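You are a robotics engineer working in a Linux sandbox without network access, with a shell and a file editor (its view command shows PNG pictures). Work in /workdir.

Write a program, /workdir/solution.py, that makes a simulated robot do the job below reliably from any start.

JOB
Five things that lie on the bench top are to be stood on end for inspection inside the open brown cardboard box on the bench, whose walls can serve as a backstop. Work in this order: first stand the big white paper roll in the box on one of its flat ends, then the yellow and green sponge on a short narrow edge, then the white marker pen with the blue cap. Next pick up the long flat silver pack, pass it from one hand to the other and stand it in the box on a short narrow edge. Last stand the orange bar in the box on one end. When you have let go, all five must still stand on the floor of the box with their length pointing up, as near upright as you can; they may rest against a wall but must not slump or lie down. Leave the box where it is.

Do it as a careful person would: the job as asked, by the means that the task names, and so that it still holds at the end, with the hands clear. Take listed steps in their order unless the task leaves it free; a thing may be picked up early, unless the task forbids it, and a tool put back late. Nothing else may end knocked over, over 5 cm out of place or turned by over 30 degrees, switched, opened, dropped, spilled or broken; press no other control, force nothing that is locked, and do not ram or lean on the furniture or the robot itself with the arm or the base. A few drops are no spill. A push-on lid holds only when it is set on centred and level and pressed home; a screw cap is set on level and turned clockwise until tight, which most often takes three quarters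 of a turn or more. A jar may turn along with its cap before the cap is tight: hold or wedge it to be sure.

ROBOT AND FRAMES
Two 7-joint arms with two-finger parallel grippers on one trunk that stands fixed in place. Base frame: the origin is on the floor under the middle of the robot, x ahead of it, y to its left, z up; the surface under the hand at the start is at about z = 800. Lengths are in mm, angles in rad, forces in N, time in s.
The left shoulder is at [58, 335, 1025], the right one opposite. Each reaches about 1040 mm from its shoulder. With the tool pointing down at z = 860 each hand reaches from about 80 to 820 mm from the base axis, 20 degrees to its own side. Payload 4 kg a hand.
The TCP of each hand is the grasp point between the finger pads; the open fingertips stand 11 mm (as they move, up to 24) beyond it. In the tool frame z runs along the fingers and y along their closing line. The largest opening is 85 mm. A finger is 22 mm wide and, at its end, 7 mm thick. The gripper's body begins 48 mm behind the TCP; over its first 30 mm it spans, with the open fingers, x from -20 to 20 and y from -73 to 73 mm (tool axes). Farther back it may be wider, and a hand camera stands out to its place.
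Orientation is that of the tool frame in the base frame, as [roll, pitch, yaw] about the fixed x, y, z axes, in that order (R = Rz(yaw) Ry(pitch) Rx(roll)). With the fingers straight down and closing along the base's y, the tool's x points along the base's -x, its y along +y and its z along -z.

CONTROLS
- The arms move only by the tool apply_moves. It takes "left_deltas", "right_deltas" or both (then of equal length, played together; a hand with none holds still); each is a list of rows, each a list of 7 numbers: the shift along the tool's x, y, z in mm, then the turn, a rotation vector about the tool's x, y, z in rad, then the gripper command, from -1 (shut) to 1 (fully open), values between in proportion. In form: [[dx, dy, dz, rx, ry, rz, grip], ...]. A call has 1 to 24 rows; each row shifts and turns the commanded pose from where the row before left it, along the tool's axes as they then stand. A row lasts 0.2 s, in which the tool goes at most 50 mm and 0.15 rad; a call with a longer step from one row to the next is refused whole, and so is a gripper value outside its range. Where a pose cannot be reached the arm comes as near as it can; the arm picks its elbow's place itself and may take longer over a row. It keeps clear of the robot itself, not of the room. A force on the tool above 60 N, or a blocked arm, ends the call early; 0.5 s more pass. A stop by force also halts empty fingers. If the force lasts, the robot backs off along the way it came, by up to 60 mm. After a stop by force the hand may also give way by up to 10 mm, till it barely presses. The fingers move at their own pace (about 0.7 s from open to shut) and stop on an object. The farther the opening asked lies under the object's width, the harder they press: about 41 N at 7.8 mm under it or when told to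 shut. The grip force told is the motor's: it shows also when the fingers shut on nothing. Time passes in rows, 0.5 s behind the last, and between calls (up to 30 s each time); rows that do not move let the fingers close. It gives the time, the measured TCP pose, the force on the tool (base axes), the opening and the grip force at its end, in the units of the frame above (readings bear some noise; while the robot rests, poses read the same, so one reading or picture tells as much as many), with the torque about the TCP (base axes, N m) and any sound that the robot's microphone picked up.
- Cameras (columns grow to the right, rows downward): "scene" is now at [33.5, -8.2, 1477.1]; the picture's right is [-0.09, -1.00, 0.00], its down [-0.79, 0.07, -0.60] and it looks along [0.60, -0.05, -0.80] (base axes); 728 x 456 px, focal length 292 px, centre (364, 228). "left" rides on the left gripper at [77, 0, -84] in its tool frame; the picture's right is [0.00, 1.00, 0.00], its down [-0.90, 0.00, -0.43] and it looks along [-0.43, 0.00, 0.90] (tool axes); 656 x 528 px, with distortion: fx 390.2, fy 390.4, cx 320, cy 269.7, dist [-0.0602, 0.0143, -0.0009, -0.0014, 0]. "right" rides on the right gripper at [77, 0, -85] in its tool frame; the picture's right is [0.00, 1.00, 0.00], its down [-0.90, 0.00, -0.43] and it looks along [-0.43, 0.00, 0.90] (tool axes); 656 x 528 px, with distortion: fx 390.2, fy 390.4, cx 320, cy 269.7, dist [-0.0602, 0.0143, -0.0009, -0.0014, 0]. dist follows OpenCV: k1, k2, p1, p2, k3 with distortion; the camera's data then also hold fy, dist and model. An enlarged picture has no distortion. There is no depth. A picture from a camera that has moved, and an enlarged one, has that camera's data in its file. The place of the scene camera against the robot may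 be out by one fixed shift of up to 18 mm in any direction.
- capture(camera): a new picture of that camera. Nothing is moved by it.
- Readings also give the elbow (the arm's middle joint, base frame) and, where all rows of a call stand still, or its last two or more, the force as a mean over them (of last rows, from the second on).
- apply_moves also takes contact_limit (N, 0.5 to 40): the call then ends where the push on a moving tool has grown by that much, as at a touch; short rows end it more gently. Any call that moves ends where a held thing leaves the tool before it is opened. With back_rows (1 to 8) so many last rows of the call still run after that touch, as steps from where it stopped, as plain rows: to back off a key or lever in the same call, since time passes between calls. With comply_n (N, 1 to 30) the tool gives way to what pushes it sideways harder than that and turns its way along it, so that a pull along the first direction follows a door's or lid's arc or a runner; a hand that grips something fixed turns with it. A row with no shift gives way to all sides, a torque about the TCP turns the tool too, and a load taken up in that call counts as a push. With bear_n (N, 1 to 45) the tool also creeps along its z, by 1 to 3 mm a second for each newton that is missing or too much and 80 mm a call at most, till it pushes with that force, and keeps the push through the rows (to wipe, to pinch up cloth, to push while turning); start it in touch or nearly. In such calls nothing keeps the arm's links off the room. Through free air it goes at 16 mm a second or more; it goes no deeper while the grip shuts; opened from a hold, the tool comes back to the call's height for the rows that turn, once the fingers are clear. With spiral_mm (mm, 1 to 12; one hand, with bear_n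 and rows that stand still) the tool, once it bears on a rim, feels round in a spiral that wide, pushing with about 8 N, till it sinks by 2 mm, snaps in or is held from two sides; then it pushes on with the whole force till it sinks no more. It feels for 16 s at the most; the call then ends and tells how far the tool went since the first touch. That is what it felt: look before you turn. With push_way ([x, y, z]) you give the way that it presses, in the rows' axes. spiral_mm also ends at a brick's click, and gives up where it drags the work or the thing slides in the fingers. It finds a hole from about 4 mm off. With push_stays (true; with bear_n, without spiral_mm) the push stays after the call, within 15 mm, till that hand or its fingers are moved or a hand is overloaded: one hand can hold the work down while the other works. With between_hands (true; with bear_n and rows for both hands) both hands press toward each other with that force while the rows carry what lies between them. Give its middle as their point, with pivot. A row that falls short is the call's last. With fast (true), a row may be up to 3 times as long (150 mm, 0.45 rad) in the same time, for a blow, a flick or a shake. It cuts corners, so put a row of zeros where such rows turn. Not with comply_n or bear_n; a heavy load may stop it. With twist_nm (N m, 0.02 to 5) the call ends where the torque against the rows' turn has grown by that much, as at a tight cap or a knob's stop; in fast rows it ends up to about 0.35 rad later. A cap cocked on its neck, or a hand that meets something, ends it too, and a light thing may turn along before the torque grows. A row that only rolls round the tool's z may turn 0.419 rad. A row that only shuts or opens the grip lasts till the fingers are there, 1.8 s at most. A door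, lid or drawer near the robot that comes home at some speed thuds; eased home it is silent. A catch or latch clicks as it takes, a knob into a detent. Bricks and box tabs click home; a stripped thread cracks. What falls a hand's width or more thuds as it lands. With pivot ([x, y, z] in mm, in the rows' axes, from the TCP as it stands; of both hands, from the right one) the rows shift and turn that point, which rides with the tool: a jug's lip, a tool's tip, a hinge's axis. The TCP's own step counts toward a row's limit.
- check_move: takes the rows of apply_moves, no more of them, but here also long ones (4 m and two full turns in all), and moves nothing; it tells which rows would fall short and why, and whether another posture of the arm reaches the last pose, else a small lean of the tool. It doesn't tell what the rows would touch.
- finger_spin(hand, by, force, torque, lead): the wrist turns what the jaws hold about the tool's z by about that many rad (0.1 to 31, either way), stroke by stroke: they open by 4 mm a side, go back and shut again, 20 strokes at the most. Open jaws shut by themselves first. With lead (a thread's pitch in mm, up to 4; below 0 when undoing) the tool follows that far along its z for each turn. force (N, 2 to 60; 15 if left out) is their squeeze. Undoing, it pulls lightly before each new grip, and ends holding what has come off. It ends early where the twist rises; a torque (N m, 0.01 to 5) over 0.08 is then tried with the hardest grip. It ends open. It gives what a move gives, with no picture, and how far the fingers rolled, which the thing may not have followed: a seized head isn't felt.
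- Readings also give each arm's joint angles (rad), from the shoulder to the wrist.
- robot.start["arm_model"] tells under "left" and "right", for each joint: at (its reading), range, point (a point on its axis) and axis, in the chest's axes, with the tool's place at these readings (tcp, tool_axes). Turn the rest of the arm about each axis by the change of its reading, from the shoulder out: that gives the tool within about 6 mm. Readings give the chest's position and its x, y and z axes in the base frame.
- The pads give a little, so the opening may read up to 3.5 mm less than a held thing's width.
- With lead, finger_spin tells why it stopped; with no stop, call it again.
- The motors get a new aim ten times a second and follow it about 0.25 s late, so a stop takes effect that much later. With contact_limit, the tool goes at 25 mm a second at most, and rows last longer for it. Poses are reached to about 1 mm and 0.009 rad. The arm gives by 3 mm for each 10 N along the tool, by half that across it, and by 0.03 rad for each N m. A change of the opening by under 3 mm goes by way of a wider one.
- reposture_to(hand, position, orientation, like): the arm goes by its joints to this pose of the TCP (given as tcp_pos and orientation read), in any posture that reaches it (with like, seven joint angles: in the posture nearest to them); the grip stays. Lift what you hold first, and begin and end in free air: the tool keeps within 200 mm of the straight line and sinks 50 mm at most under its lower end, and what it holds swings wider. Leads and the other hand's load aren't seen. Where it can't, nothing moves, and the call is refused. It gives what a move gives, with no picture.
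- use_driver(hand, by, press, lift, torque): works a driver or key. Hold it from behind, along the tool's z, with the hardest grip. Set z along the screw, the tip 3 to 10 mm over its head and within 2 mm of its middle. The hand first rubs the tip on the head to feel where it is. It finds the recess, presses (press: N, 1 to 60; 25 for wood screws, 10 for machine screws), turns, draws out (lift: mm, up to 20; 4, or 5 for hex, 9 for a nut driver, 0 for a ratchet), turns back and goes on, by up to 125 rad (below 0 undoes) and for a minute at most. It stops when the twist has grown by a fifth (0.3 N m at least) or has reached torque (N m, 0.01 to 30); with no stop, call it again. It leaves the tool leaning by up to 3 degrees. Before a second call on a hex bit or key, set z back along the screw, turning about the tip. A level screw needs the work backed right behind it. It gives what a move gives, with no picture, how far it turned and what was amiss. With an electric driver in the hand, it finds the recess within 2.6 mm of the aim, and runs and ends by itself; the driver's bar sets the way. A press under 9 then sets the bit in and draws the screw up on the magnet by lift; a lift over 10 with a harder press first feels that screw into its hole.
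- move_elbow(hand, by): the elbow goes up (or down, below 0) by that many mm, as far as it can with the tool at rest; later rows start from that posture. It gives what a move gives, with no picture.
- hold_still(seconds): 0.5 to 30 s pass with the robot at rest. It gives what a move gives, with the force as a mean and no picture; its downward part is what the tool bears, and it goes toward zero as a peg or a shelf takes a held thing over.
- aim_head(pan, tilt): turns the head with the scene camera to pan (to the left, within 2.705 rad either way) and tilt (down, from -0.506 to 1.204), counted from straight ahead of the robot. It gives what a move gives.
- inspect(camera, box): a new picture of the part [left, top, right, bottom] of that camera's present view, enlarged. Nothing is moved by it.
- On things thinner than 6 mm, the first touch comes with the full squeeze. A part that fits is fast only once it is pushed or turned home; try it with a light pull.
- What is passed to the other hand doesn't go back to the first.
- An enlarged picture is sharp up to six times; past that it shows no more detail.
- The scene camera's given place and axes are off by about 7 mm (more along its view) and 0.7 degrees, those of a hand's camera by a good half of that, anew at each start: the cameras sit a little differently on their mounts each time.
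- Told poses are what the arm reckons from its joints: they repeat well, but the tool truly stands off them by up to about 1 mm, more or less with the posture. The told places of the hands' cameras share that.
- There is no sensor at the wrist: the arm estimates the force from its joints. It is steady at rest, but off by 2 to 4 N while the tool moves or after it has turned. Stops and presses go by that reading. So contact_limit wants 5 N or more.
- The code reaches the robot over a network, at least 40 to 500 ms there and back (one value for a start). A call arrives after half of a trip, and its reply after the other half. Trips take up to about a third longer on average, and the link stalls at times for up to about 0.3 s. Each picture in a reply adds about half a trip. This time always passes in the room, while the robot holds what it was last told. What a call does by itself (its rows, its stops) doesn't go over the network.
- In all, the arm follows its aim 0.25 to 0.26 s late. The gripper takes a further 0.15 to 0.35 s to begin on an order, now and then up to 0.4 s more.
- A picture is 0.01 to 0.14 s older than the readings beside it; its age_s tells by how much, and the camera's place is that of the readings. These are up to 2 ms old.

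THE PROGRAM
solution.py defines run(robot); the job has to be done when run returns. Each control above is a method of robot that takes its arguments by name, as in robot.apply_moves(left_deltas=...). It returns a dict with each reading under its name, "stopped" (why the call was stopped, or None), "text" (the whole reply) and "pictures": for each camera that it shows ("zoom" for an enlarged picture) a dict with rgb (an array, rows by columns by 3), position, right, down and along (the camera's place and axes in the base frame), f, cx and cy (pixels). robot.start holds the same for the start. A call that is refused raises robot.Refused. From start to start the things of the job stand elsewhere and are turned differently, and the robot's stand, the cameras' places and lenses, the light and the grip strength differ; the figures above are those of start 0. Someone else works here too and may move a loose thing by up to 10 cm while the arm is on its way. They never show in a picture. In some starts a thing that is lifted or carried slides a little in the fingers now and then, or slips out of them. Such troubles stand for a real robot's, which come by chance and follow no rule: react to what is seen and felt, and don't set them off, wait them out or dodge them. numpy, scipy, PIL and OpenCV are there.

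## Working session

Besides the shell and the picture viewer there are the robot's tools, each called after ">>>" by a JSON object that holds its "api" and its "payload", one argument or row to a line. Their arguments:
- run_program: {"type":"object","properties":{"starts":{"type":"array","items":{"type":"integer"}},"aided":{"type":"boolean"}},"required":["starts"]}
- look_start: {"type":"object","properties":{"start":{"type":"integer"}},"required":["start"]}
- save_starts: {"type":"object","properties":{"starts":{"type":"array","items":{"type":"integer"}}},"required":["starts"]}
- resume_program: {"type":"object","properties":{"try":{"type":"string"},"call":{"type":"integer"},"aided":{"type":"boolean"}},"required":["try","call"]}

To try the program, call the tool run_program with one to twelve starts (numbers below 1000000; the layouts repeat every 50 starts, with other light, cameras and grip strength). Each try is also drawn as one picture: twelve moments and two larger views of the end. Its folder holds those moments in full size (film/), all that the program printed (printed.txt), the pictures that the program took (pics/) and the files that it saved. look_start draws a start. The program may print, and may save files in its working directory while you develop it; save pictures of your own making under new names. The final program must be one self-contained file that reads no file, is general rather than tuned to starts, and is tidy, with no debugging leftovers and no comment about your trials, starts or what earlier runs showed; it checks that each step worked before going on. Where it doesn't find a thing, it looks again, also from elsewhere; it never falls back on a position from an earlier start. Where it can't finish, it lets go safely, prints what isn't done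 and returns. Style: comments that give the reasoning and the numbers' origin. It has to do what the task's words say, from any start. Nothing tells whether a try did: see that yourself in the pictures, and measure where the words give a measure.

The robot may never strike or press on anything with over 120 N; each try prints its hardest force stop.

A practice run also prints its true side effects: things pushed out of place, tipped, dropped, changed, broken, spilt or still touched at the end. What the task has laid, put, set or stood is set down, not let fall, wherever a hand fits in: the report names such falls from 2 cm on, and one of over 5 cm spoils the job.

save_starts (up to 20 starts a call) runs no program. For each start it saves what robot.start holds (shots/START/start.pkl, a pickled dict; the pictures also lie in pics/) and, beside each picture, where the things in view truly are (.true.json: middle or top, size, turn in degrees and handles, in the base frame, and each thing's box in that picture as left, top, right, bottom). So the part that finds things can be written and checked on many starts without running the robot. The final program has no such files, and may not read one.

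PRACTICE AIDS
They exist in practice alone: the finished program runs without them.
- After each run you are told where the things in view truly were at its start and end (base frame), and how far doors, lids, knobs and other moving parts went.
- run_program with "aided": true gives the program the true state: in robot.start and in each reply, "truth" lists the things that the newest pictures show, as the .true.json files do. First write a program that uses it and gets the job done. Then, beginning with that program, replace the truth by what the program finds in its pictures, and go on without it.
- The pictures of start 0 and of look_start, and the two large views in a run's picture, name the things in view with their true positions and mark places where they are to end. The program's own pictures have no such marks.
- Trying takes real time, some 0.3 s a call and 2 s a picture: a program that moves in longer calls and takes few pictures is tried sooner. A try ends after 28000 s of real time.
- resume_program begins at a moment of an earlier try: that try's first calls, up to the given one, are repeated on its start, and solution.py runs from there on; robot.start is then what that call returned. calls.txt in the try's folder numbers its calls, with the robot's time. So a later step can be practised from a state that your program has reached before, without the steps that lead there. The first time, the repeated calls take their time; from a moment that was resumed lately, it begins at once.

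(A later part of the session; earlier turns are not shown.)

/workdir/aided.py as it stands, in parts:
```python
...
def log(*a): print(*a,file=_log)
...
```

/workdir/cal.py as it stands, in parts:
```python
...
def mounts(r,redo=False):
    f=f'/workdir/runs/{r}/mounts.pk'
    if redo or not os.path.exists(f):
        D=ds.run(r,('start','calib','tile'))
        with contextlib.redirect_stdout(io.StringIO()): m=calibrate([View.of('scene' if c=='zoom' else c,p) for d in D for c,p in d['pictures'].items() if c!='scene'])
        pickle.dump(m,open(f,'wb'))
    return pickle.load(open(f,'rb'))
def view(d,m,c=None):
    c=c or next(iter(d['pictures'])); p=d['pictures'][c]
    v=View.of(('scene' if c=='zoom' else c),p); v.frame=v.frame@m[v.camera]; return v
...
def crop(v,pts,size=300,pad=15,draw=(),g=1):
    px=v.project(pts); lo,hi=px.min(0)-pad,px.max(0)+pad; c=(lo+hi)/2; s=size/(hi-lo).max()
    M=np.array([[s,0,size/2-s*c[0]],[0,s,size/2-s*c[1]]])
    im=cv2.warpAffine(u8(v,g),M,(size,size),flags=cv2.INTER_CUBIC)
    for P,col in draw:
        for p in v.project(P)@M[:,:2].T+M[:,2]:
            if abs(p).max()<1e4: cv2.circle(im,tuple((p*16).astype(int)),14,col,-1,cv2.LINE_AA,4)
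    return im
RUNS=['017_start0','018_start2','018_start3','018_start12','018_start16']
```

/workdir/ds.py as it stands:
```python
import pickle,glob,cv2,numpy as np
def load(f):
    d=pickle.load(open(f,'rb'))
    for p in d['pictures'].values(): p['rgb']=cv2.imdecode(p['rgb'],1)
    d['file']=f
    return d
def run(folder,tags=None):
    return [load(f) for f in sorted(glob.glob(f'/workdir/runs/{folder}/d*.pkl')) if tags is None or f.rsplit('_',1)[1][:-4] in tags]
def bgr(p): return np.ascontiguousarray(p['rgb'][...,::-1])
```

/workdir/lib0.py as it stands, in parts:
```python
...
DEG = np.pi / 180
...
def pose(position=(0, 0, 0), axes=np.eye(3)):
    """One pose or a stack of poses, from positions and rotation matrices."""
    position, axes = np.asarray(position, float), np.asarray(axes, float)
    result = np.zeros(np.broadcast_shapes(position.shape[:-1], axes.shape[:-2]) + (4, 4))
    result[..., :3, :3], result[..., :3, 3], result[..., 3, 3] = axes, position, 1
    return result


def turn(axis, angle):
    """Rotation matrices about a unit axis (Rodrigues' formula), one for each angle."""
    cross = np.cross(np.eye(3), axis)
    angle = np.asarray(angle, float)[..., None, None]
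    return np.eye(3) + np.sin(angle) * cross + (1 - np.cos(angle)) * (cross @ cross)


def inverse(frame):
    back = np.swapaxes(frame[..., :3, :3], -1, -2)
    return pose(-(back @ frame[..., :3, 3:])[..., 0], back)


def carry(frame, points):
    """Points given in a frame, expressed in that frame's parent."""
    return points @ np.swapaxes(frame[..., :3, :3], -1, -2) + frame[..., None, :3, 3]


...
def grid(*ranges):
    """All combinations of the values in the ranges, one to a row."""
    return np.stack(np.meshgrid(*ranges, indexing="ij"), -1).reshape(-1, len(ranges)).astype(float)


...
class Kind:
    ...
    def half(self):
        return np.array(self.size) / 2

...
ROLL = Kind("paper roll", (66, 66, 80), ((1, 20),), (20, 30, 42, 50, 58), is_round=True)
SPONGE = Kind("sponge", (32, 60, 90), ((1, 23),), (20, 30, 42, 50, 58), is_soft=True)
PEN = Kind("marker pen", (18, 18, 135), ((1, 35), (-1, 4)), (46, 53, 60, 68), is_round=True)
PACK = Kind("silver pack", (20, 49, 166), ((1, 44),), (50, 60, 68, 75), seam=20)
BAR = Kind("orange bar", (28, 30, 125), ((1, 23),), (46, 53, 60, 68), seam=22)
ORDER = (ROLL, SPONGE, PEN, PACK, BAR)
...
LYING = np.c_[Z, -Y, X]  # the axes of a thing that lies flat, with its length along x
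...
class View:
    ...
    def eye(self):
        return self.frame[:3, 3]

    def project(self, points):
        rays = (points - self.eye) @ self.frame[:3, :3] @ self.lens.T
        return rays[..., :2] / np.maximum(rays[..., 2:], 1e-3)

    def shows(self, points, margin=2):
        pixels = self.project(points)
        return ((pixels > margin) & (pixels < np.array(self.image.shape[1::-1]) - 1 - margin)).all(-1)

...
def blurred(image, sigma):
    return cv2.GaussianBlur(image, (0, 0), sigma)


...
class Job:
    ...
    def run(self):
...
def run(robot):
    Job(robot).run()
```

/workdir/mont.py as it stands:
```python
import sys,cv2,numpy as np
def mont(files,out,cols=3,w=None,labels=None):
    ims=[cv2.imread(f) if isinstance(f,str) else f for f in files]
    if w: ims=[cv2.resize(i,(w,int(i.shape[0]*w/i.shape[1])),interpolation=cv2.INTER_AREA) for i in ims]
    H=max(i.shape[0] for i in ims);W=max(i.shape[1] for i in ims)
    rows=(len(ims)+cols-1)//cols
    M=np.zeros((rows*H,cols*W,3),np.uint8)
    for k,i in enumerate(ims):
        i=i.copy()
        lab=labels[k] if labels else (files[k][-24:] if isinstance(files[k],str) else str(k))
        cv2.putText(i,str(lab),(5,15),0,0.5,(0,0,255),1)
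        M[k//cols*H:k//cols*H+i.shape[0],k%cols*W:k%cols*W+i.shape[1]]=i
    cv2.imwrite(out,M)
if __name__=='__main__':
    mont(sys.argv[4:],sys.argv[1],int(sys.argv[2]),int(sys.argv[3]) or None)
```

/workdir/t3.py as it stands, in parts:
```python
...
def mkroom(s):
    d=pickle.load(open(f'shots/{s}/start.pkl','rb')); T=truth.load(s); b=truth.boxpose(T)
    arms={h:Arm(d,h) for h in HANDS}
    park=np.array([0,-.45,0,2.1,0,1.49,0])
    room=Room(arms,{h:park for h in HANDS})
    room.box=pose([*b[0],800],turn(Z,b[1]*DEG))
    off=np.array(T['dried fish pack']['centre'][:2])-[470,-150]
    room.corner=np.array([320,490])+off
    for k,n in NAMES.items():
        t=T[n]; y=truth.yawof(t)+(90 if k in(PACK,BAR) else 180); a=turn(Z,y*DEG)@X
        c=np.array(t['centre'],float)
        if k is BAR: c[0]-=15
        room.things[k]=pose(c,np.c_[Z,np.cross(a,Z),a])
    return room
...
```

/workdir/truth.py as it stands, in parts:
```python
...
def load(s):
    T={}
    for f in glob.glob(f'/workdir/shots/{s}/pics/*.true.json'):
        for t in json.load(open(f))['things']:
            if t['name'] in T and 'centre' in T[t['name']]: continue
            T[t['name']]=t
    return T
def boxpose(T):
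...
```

```bash
cd /workdir && for k in "orange bar" "silver pack" "marker pen" "paper roll" sponge; do echo "== $k"; for s in 4 5 6 7 8 10 11 13 14 15 17; do echo -n "$s: "; grep "held $k" runs/019_start$s/log.txt | python3 -c "
import sys,re
o=[]
for l in sys.stdin:
    m=re.search(r'off \[(.*)\] tilt (\S+) exp (\S+) w (\S+) (\S+)',l); v=[float(a) for a in m[1].split()]
    o.append(f'{v[0]:.0f},{v[2]:.0f} {m[2]}/{m[3]}')
print(' | '.join(o), m[4], m[5]) if o else print()"; done; done; grep -h "sponge force" runs/019*/log.txt | tr '\n' ' '
```

```text
== orange bar
4: -0,-0 90/0 | 2,1 177/87 | -1,-1 177/87 | 0,2 177/87 30.0 42.8
5: -0,-0 90/0 | -1,-6 3/87 | -1,-2 5/87 | 0,0 4/87 30.0 31.0
6: 1,-1 90/0 | 1,0 3/87 | 1,-1 3/87 | 1,-1 3/87 29.9 42.2
7: -0,-0 90/0 | 0,-0 3/87 | -0,-0 3/87 | 1,0 3/87 30.0 42.7
8: 1,-1 90/0 | 1,-1 4/87 | 0,-3 3/88 | 1,0 4/87 29.9 21.5
10: -2,-0 93/0 | -4,1 175/87 | -0,1 175/87 | -1,1 176/87 29.9 23.0
11: -1,0 90/0 | -0,-0 177/87 | 0,0 177/87 | 0,-0 177/87 30.0 30.9
13: -1,0 90/0 | -1,-0 177/87 | -1,-0 177/87 | -1,-1 177/87 30.0 30.2
14: -3,-1 86/0 | 2,-0 2/87 | -1,-0 1/87 | 0,-0 1/87 30.0 32.6
15: -3,-0 86/0 | -0,-0 1/87 | -0,-1 1/87 | -1,0 1/87 29.9 37.9
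17: -0,-1 90/0 | -0,-0 3/87 | -0,-0 3/87 | 0,-0 3/87 30.0 37.4
== silver pack
4: -0,-1 90/0 | -0,0 90/0 | -0,1 90/0 | -0,1 3/87 | -0,-0 3/87 | -1,1 3/87 49.1 42.7
5: 1,-1 90/0 | 0,-0 90/0 | -1,0 90/0 | -0,-7 4/87 | 1,0 4/87 | 1,0 4/87 49.1 30.9
6: 0,0 90/0 | 0,0 90/0 | -1,-1 90/0 | -0,-2 3/87 | -1,0 4/87 | 0,0 3/87 49.1 41.8
7: -0,-0 90/0 | -0,-0 90/0 | -1,-1 90/0 | -1,2 3/87 | -1,-0 3/87 | -0,0 3/87 49.6 42.5
8: 0,-1 90/0 | -3,-0 94/0 | -6,0 97/0 | -4,0 5/87 | -0,-1 5/87 | 0,-0 5/87 49.2 21.4
10: 0,-0 90/0 | 1,-1 90/0 | -1,0 90/0 | -4,-3 179/87 | 1,-0 180/87 | 0,0 180/87 49.2 22.0
11: -1,-1 90/0 | -0,-2 90/0 | 2,3 90/0 | -0,-0 3/87 | -1,-1 3/87 | -1,-0 3/87 49.6 30.7
13: 1,-0 90/0 | 2,-0 90/0 | -1,0 90/0 | -1,-1 3/87 | -0,-1 4/87 | -0,-1 3/87 49.2 30.0
14: -1,-0 90/0 | -2,0 92/0 | -1,-0 92/0 | -1,-1 5/87 | -1,-0 5/87 | -1,-0 5/87 49.8 32.7
15: 1,1 90/0 | -5,2 97/0 | -5,-1 97/0 | -5,-2 6/87 | 0,0 5/87 | -0,-0 6/87 49.2 38.3
17: -0,-1 90/0 | 0,-0 90/0 | 0,2 90/0 | -1,0 3/87 | -1,0 3/87 | -1,-0 3/87 49.1 36.6
== marker pen
4: -0,1 20/0 | 0,0 90/90 | 1,-1 90/90 | 1,-1 90/90 16.8 42.6
5: -0,-1 0/0 | 0,-1 90/90 | 0,-1 90/90 | -0,-2 90/90 16.8 31.3
6: -1,-0 1/0 | 0,0 90/90 | 0,1 90/90 | 0,1 90/90 16.8 43.2
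7: -0,-0 0/0 | 0,1 1/0 | -1,0 2/0 | -2,1 90/90 | -0,1 90/90 | 0,0 91/90 16.8 43.1
8: -0,-1 1/0 | -2,-0 93/90 | 0,-0 94/90 | 1,-0 93/90 16.8 22.0
10: 0,-0 2/0 | 0,-1 90/90 | -1,-1 90/90 | 0,-1 90/90 16.8 23.1
11: -1,-1 2/0 | 0,-0 2/0 | 0,0 1/0 | 1,0 90/90 | 1,0 90/90 | 2,0 90/90 16.8 31.3
13: 0,0 2/0 | -0,0 90/-90 | 1,2 90/-90 | 0,-0 90/-90 16.8 29.8
14: 0,1 1/0 | -0,-1 90/-90 | 0,2 90/-90 | 0,-1 90/-90 16.7 32.6
15: -1,1 0/0 | -1,-0 90/90 | -0,0 90/90 | -1,1 90/90 16.8 37.9
17: 0,-0 1/0 | 0,-0 90/90 | 1,-0 90/90 | 0,0 90/90 16.7 37.1
== paper roll
4: 1,-0 1/0 | -1,-2 94/90 | 0,0 90/90 | 1,-2 91/90 | -0,-0 90/90 | 0,0 91/90 65.7 42.6
5: -0,-0 0/0 | 1,-0 90/90 | 0,-0 90/90 | 1,-0 90/90 65.5 30.6
6: -1,-2 1/0 | 1,-0 90/90 | 1,-0 90/90 | 1,0 90/90 65.6 41.9
7: -1,-0 1/0 | -1,0 90/90 | -0,-1 90/90 | -0,-1 90/90 | -1,-1 90/90 | -0,-1 90/90 65.5 42.0
8: -0,-1 0/0 | -1,0 92/90 | -1,-0 90/90 | 0,1 90/90 | -0,0 90/90 | -0,1 90/90 68.1 21.7
10: 0,0 0/0 | 0,-0 90/90 | 0,-0 90/90 | 1,0 90/90 65.5 22.9
11: -0,-0 0/0 | -0,0 90/90 | 1,-2 90/90 | -1,2 90/90 65.5 30.7
13: -1,-1 1/0 | -1,-1 90/90 | -0,-1 90/90 | -0,-1 90/90 65.7 29.4
14: 2,-0 1/0 | -3,1 90/90 | 0,-1 90/90 | 0,-1 90/90 65.7 32.8
15: -1,2 0/0 | -0,-1 90/90 | 0,0 90/90 | -0,0 90/90 65.5 37.4
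17: -3,-1 1/0 | 1,0 90/90 | 0,-0 90/90 | 1,0 90/90 65.6 36.7
== sponge
4: -4,-4 None/0 | 1,-1 None/90 | 1,-1 None/90 | 1,-2 None/90 46.3 5.8
5: -5,-2 None/0 | 0,-2 None/90 | -0,1 None/90 | 0,2 None/90 46.8 5.1
6: -6,-3 None/0 | -1,1 None/90 | -1,1 None/90 | -1,1 None/90 46.4 5.1
7: -6,-3 None/0 | -0,2 None/90 | 1,-1 None/90 | 0,-0 None/90 46.4 5.5
8: -6,-2 None/0 | 1,-0 None/90 | 0,-0 None/90 | 1,-0 None/90 46.7 5.6
10: -3,-3 None/0 | -0,-0 None/90 | 0,-0 None/90 | -0,-0 None/90 47.6 5.7
11: -3,-4 None/0 | 0,-1 None/90 | -0,-1 None/90 | 0,-0 None/90 46.4 5.3
13: -5,-3 None/0 | -1,-0 None/90 | -0,-0 None/90 | -0,-1 None/90 46.9 6.2
14: -4,-2 None/0 | 1,-1 None/90 | -2,-4 None/90 | 0,0 None/90 | -0,-0 None/90 | 1,0 None/90 46.7 5.9
15: -4,-2 None/0 | 0,0 None/90 | 0,-1 None/90 | 0,0 None/90 46.5 5.5
17: -4,-3 None/0 | -0,0 None/90 | -2,-4 None/90 | 0,-0 None/90 | 0,-0 None/90 | -0,0 None/90 46.7 6.1
  sponge force [0.1, -2.1, 0.7]   sponge force [-1.0, 1.2, 1.2]   sponge force [-5.1, 1.5, 3.8]   sponge force [-1.0, 1.8, 6.4]   sponge force [0.8, -2.3, -1.6]   sponge force [1.9, 0.6, 0.3]   sponge force [-1.5, -1.1, -3.4]   sponge force [0.4, -1.8, 2.4]   sponge force [6.3, -4.2, -1.7]   sponge force [-2.5, -3.0, -3.4]   sponge force [0.7, -0.1, 3.8]   sponge force [1.1, -3.0, -1.7]   sponge force [-0.3, -0.9, 3.7]   sponge force [-2.9, -2.7, -0.4] 
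```

```bash
cd /workdir && grep -n "left the tool" runs/019_start4/calls.txt | cut -c1-250; sed -n '95,135p' runs/019_start4/calls.txt | cut -c1-170; python3 - <<'EOF'
from cal import *
import mont
D=[d for d in ds.run('019_start4',('follow','held','round')) if d.get('kind')=='marker pen']
for d in D: print(d['file'][-16:],d['time'],[ (t['centre'],t['yaw'],t['tilt']) for t in d['truth'] if t['name']=='marker pen'], d['tools']['left'][:3,3],d['widths'])
mont.mont([ds.bgr(next(iter(d['pictures'].values()))) for d in D if d['tag']!='round'][:8],'v/a.png',4,400)
EOF
```

```text
95 165.0 s capture
96 165.4 s inspect
97 165.7 s inspect
98 166.1 s inspect
99 167.6 s apply_moves
100 170.1 s reposture_to
101 172.6 s reposture_to
102 172.8 s capture
103 174.3 s apply_moves
104 174.5 s capture
105 177.2 s apply_moves
106 178.7 s apply_moves
107 181.1 s apply_moves
108 183.6 s reposture_to
109 186.1 s reposture_to
110 186.4 s capture
111 186.7 s inspect
112 187.1 s inspect
113 187.4 s inspect
114 189.1 s apply_moves
115 191.7 s reposture_to
116 194.2 s reposture_to
117 194.5 s capture
118 195.9 s apply_moves
119 196.2 s capture
120 199.0 s apply_moves
121 201.2 s apply_moves
122 203.8 s apply_moves
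123 206.4 s reposture_to
124 208.9 s reposture_to
125 209.1 s capture
126 209.5 s inspect
127 209.8 s inspect
128 210.2 s inspect
129 211.9 s apply_moves
130 214.8 s reposture_to
131 217.3 s reposture_to
132 217.5 s capture
133 219.2 s apply_moves
134 219.4 s capture
135 222.3 s apply_moves
4/d039_round.pkl 164.8 [([518.0, 215.0, 809.0], -118.0, 0)] [ 170.2  375.3 1057.6] {'left': 74.3, 'right': 79.9}
/d043_follow.pkl 172.6 [([518.0, 215.0, 809.0], -118.0, 0)] [562.7 297.8 947.9] {'left': 44.4, 'right': 79.9}
/d044_follow.pkl 174.3 [([518.0, 215.0, 809.0], -118.0, 0)] [545.7 267.9 870.1] {'left': 44.4, 'right': 79.9}
4/d045_round.pkl 186.1 [([529.0, 235.0, 809.0], -119.0, 18)] [ 170.1  375.  1057.4] {'left': 0.0, 'right': 79.9}
/d049_follow.pkl 194.2 [([529.0, 235.0, 809.0], -119.0, 18)] [574.9 317.  947.5] {'left': 43.5, 'right': 79.9}
/d050_follow.pkl 195.9 [([529.0, 235.0, 809.0], -119.0, 18)] [557.9 287.  871.6] {'left': 43.5, 'right': 79.9}
4/d051_round.pkl 208.9 [([542.0, 264.0, 809.0], -117.0, 18)] [ 170.3  374.5 1057.3] {'left': 0.0, 'right': 79.9}
/d055_follow.pkl 217.3 [([542.0, 264.0, 809.0], -117.0, 18)] [573.  324.1 956.3] {'left': 44.0, 'right': 79.9}
/d056_follow.pkl 219.2 [([542.0, 264.0, 809.0], -117.0, 18)] [564.9 309.7 873.6] {'left': 44.0, 'right': 79.9}
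t4/d057_held.pkl 226.2 [([554.0, 289.0, 937.0], -116.0, 20)] [571.9 325.3 957.6] {'left': 16.8, 'right': 79.9}
t4/d058_held.pkl 233.7 [([772.0, -249.0, 1062.0], -133.0, 90)] [ 759.8 -232.8 1103. ] {'left': 16.8, 'right': 79.9}
t4/d059_held.pkl 236.8 [([772.0, -248.0, 902.0], -122.0, 90)] [ 760.2 -232.1  944. ] {'left': 16.8, 'right': 79.9}
t4/d060_held.pkl 239.3 [([801.0, -290.0, 882.0], -123.0, 90)] [ 789.4 -274.5  923.7] {'left': 16.8, 'right': 79.9}
```

View /workdir/v/a.png

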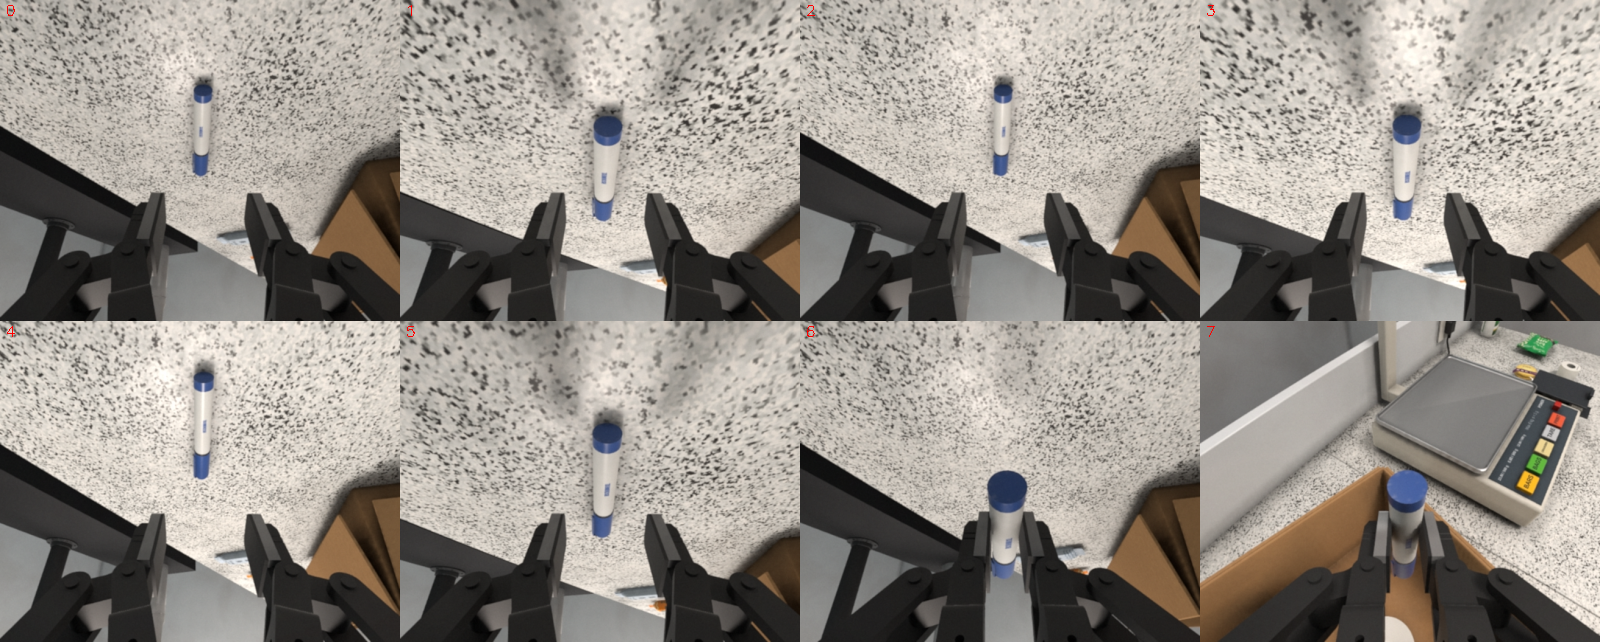

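```bash
cd /workdir && cat >> cal.py <<'EOF'
RUNS+=[f'019_start{s}' for s in (4,5,6,7,8,9,10,11,13,14,15,17)]
NAMES={ROLL:'till roll',SPONGE:'sponge',PEN:'marker pen',PACK:'dried fish pack',BAR:'crisp bar'}
BYNAME={k.name:k for k in ORDER}
def tr(d,k):
    for t in d['truth']:
        if t['name']==NAMES[k]: return t
def lying(k,t):
    c=np.array(t['centre'],float)
    if k is SPONGE:
        cs=np.array(t['corners']); e=max([cs[1]-cs[0],cs[2]-cs[1]],key=lambda v:np.hypot(*v[:2])); y=np.arctan2(e[1],e[0])
    else: y=(t['yaw']+(90 if k.seam else 180))*DEG
    return pose(c,turn(Z,y)@LYING)
EOF
sed -i 's/        if k is BAR: c\[0\]-=15//' t3.py
python3 - <<'EOF'
from cal import *
import mont
for r in RUNS: mounts(r)
ims=[];L=[]
for k in (PEN,PACK,BAR,SPONGE):
    c=[]
    for r in RUNS:
        m=mounts(r)
        for d in ds.run(r,('start','calib','follow')):
            t=tr(d,k)
            if not t or t['centre'][2]>835: continue
            w=lying(k,t)
            for cam in d['pictures']:
                if cam=='scene': continue
                v=view(d,m,cam); P=carry(w,grid(*[[-a,a] for a in k.half]))
                if not v.shows(P).all() or (v.project(P)[:,1].max()>330): continue
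                e=carry(inverse(w),v.eye[None])[0]; n=np.linalg.norm(e)
                c.append((e[0]/n-n/3000,abs(e[1])/n-n/1500,v,w,r,e))
    for key in (0,1):
        b=max(c,key=lambda a:a[key]); v,w=b[2:4]
        if key==0: P=carry(w,grid([0],[-k.half[1],k.half[1]],np.arange(-8,9)*10)); P=np.r_[P,carry(w,grid([0],[0],[-k.half[2],k.half[2]]))]
        else: P=carry(w,grid([-k.half[0],0,k.half[0]],[0],np.arange(-8,9)*10))
        ims.append(crop(v,P,480,8,[(P,(0,0,255))])); L.append(f'{b[4]} {b[5]}')
mont.mont(ims,'v/a.png',4,None,L)
EOF
```

```text
(no output)
```

View /workdir/v/a.png

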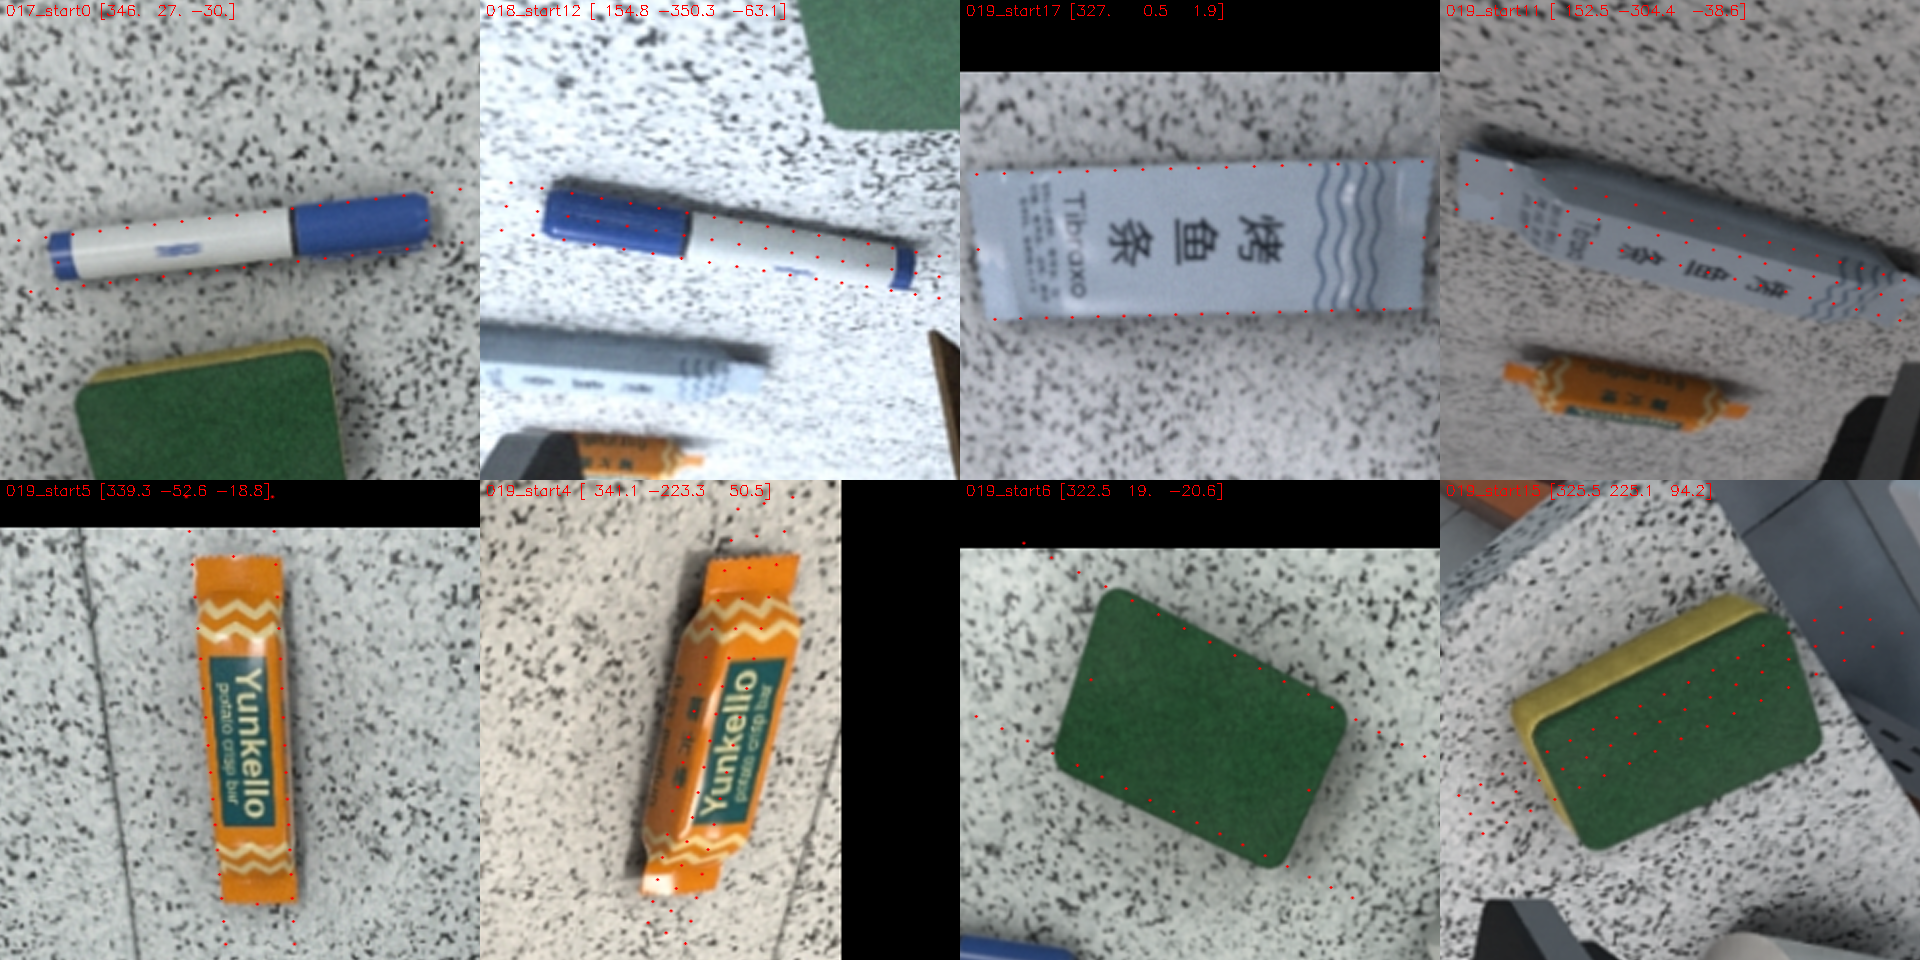

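```bash
cd /workdir && cat >> cal.py <<'EOF'
import truth as _tr
def sno(r): return int(r.split('start')[1].split('_')[0])
def truebox(r):
    b=_tr.boxpose(_tr.load(sno(r)%50)); return pose([*b[0],800],turn(Z,b[1]*DEG))
def truecorner(r): return np.array(_tr.load(sno(r)%50)['dried fish pack']['centre'][:2])-[470,-150]+[320,490]
EOF
cat > col.py <<'EOF'
from cal import *
import matplotlib; matplotlib.use('Agg'); import matplotlib.pyplot as plt
S={}
def samp(v,P):
    P=P[v.shows(P,4)]; p=v.project(P).round().astype(int); return blurred(v.image,1)[p[:,1],p[:,0]]
for r in RUNS:
    m=mounts(r); D=ds.run(r,('start','calib','tile','follow','stands')); c=truecorner(r)
    W={}
    for d in D:
        if d['tag'] in('follow','stands'): continue
        for cam in d['pictures']:
            v=view(d,m,cam); W.setdefault(v.camera,[]).append(samp(v,grid(np.arange(c[0]+20,c[0]+250,10),np.arange(-450,400,10),[800])))
    for k in W:
        a=np.concatenate(W[k]); a=a[(a.max(1)<245)&(a.min(1)>100)]; W[k]=np.median(a/a.mean(1,keepdims=True),0)
    if sno(r)<6: print(r,{k:(w*100).round() for k,w in W.items()})
    for d in D:
        if d['tag']=='start': continue
        v=view(d,m); g='scene' if v.camera=='scene' else 'hand'
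        def add(n,P):
            a=samp(v,P)
            if len(a)==len(P) or n in('bench','box') and len(a): S.setdefault((n,g),[]).append(np.c_[a/W[v.camera],a.max(1)][np.random.permutation(len(a))[:30]])
        if d['tag']=='stands': add('box',carry(truebox(r),grid([-170,170],np.arange(-120,120,20),[60,120]))); continue
        if d['tag']=='tile': add('bench',grid(np.arange(c[0]+20,c[0]+280,10),np.arange(-450,400,10),[800])); add('box',carry(truebox(r),grid(np.arange(-150,150,30),np.arange(-120,120,20),[150])))
        if d['tag']=='follow': add('bench',grid(np.arange(c[0]+20,c[0]+280,10),np.arange(-450,400,10),[800]))
        for k in ORDER:
            t=tr(d,k)
            if not t or t['centre'][2]>835 or (d['tag']=='follow' and d['kind']!=k.name) or d['tag']=='calib': continue
            w=lying(k,t)
            if k is PEN: add('cap',carry(w,grid([6],[-3,3],np.arange(-62,-24,4)))); add('barrel',carry(w,grid([6],[-3,3],np.arange(-12,52,4))))
            elif k is ROLL: add('roll',carry(w,grid([0,20],[-15,0,15],np.arange(-30,31,10))))
            else: add(k.name,carry(w,grid([k.half[0]-6],np.linspace(-.7,.7,5)*k.half[1],np.linspace(-.85,.85,12)*k.half[2])))
fig,ax=plt.subplots(2,2,figsize=(18,13))
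cols=dict(zip(['bench','box','cap','barrel','roll','sponge','silver pack','orange bar'],['k','brown','b','m','r','g','c','orange']))
for (n,g),a in S.items():
    a=np.concatenate(a); l=np.log(a[:,:3]+8); x=l[:,0]-l[:,1]; y=l[:,2]-l[:,:2].mean(1)
    ax[0][int(g=='hand')].plot(x,y,'.',c=cols[n],ms=2,label=n)
    if n in('bench','roll','barrel','silver pack'): ax[1][int(g=='hand')].plot(a[:,3],l[:,2]-l[:,0],'.',c=cols[n],ms=2); ax[1][int(g=='hand')].set_ylim(-.2,.4)
ax[0][0].legend(markerscale=8)
for a in ax.ravel(): a.grid()
plt.tight_layout(); plt.savefig('v/a.png',dpi=90)
EOF
python3 col.py
```

```text
Traceback (most recent call last):
  File "/workdir/col.py", line 2, in <module>
    import matplotlib; matplotlib.use('Agg'); import matplotlib.pyplot as plt
    ^^^^^^^^^^^^^^^^^
ModuleNotFoundError: No module named 'matplotlib'
```

View /workdir/v/a.png

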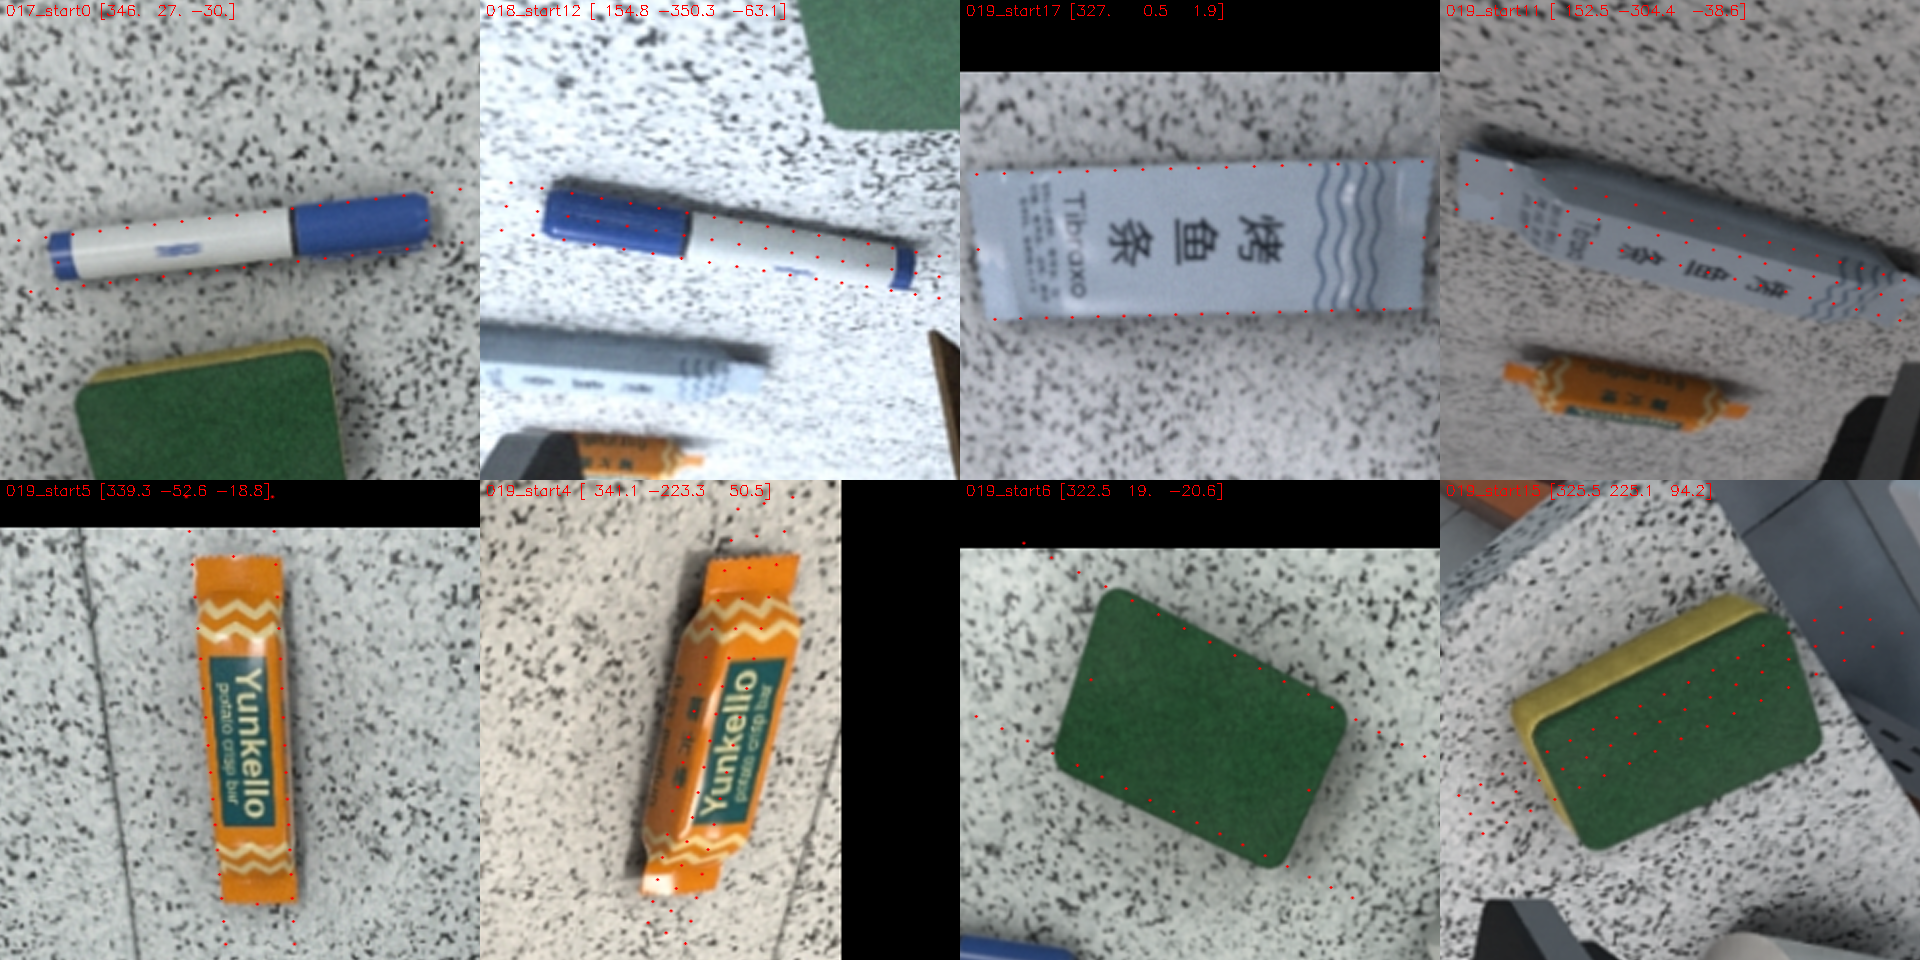

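```bash
cd /workdir && python3 - <<'EOF'
s=open('col.py').read()
s=s.replace("import matplotlib; matplotlib.use('Agg'); import matplotlib.pyplot as plt\n","")
s=s[:s.index("fig,ax=")]+'''
cols=dict(zip(['bench','box','cap','barrel','roll','sponge','silver pack','orange bar'],[(0,0,0),(30,60,120),(255,0,0),(255,0,255),(0,0,255),(0,160,0),(220,200,0),(0,160,255)]))
def panel(xr,yr,dx,dy):
    im=np.full((500,700,3),255,np.uint8); f=lambda x,y:(int((x-xr[0])/(xr[1]-xr[0])*700),int(500-(y-yr[0])/(yr[1]-yr[0])*500))
    for x in np.arange(*xr,dx): cv2.line(im,f(x,yr[0]),f(x,yr[1]),(220,220,220)); cv2.putText(im,f'{x:.1f}',(f(x,0)[0],495),0,.4,0)
    for y in np.arange(*yr,dy): cv2.line(im,f(xr[0],y),f(xr[1],y),(220,220,220)); cv2.putText(im,f'{y:.2f}',(0,f(0,y)[1]),0,.4,0)
    return im,f
P=[panel((-1,1.2),(-2,1.2),.2,.2) for _ in range(2)]+[panel((60,270),(-.15,.4),20,.05) for _ in range(2)]
for (n,g),a in S.items():
    a=np.concatenate(a); l=np.log(a[:,:3]+8); x=l[:,0]-l[:,1]; y=l[:,2]-l[:,:2].mean(1)
    im,f=P[int(g=='hand')]
    for p in zip(x,y): cv2.circle(im,f(*p),1,cols[n],-1)
    im,f=P[2+int(g=='hand')]
    if n in('bench','roll','barrel','silver pack'):
        for p in zip(a[:,3],l[:,2]-l[:,0]): cv2.circle(im,f(*p),1,cols[n],-1)
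import mont; mont.mont([p[0] for p in P],'v/a.png',2)
'''
open('col.py','w').write(s)
EOF
python3 col.py
```

```text
017_start0 {'scene': array([ 96., 102., 102.], dtype=float32), 'right': array([ 98., 101., 101.], dtype=float32), 'left': array([ 99., 101., 100.], dtype=float32)}
018_start2 {'scene': array([ 99., 100., 101.], dtype=float32), 'right': array([ 98., 101., 101.], dtype=float32), 'left': array([ 95., 101., 104.], dtype=float32)}
018_start3 {'scene': array([ 99., 101.,  99.], dtype=float32), 'right': array([ 96., 101., 103.], dtype=float32), 'left': array([ 98., 101., 101.], dtype=float32)}
019_start4 {'scene': array([103., 101.,  96.], dtype=float32), 'right': array([104., 101.,  95.], dtype=float32), 'left': array([104., 100.,  95.], dtype=float32)}
019_start5 {'scene': array([101., 101.,  98.], dtype=float32), 'right': array([ 98., 102., 101.], dtype=float32), 'left': array([ 93., 102., 105.], dtype=float32)}
```

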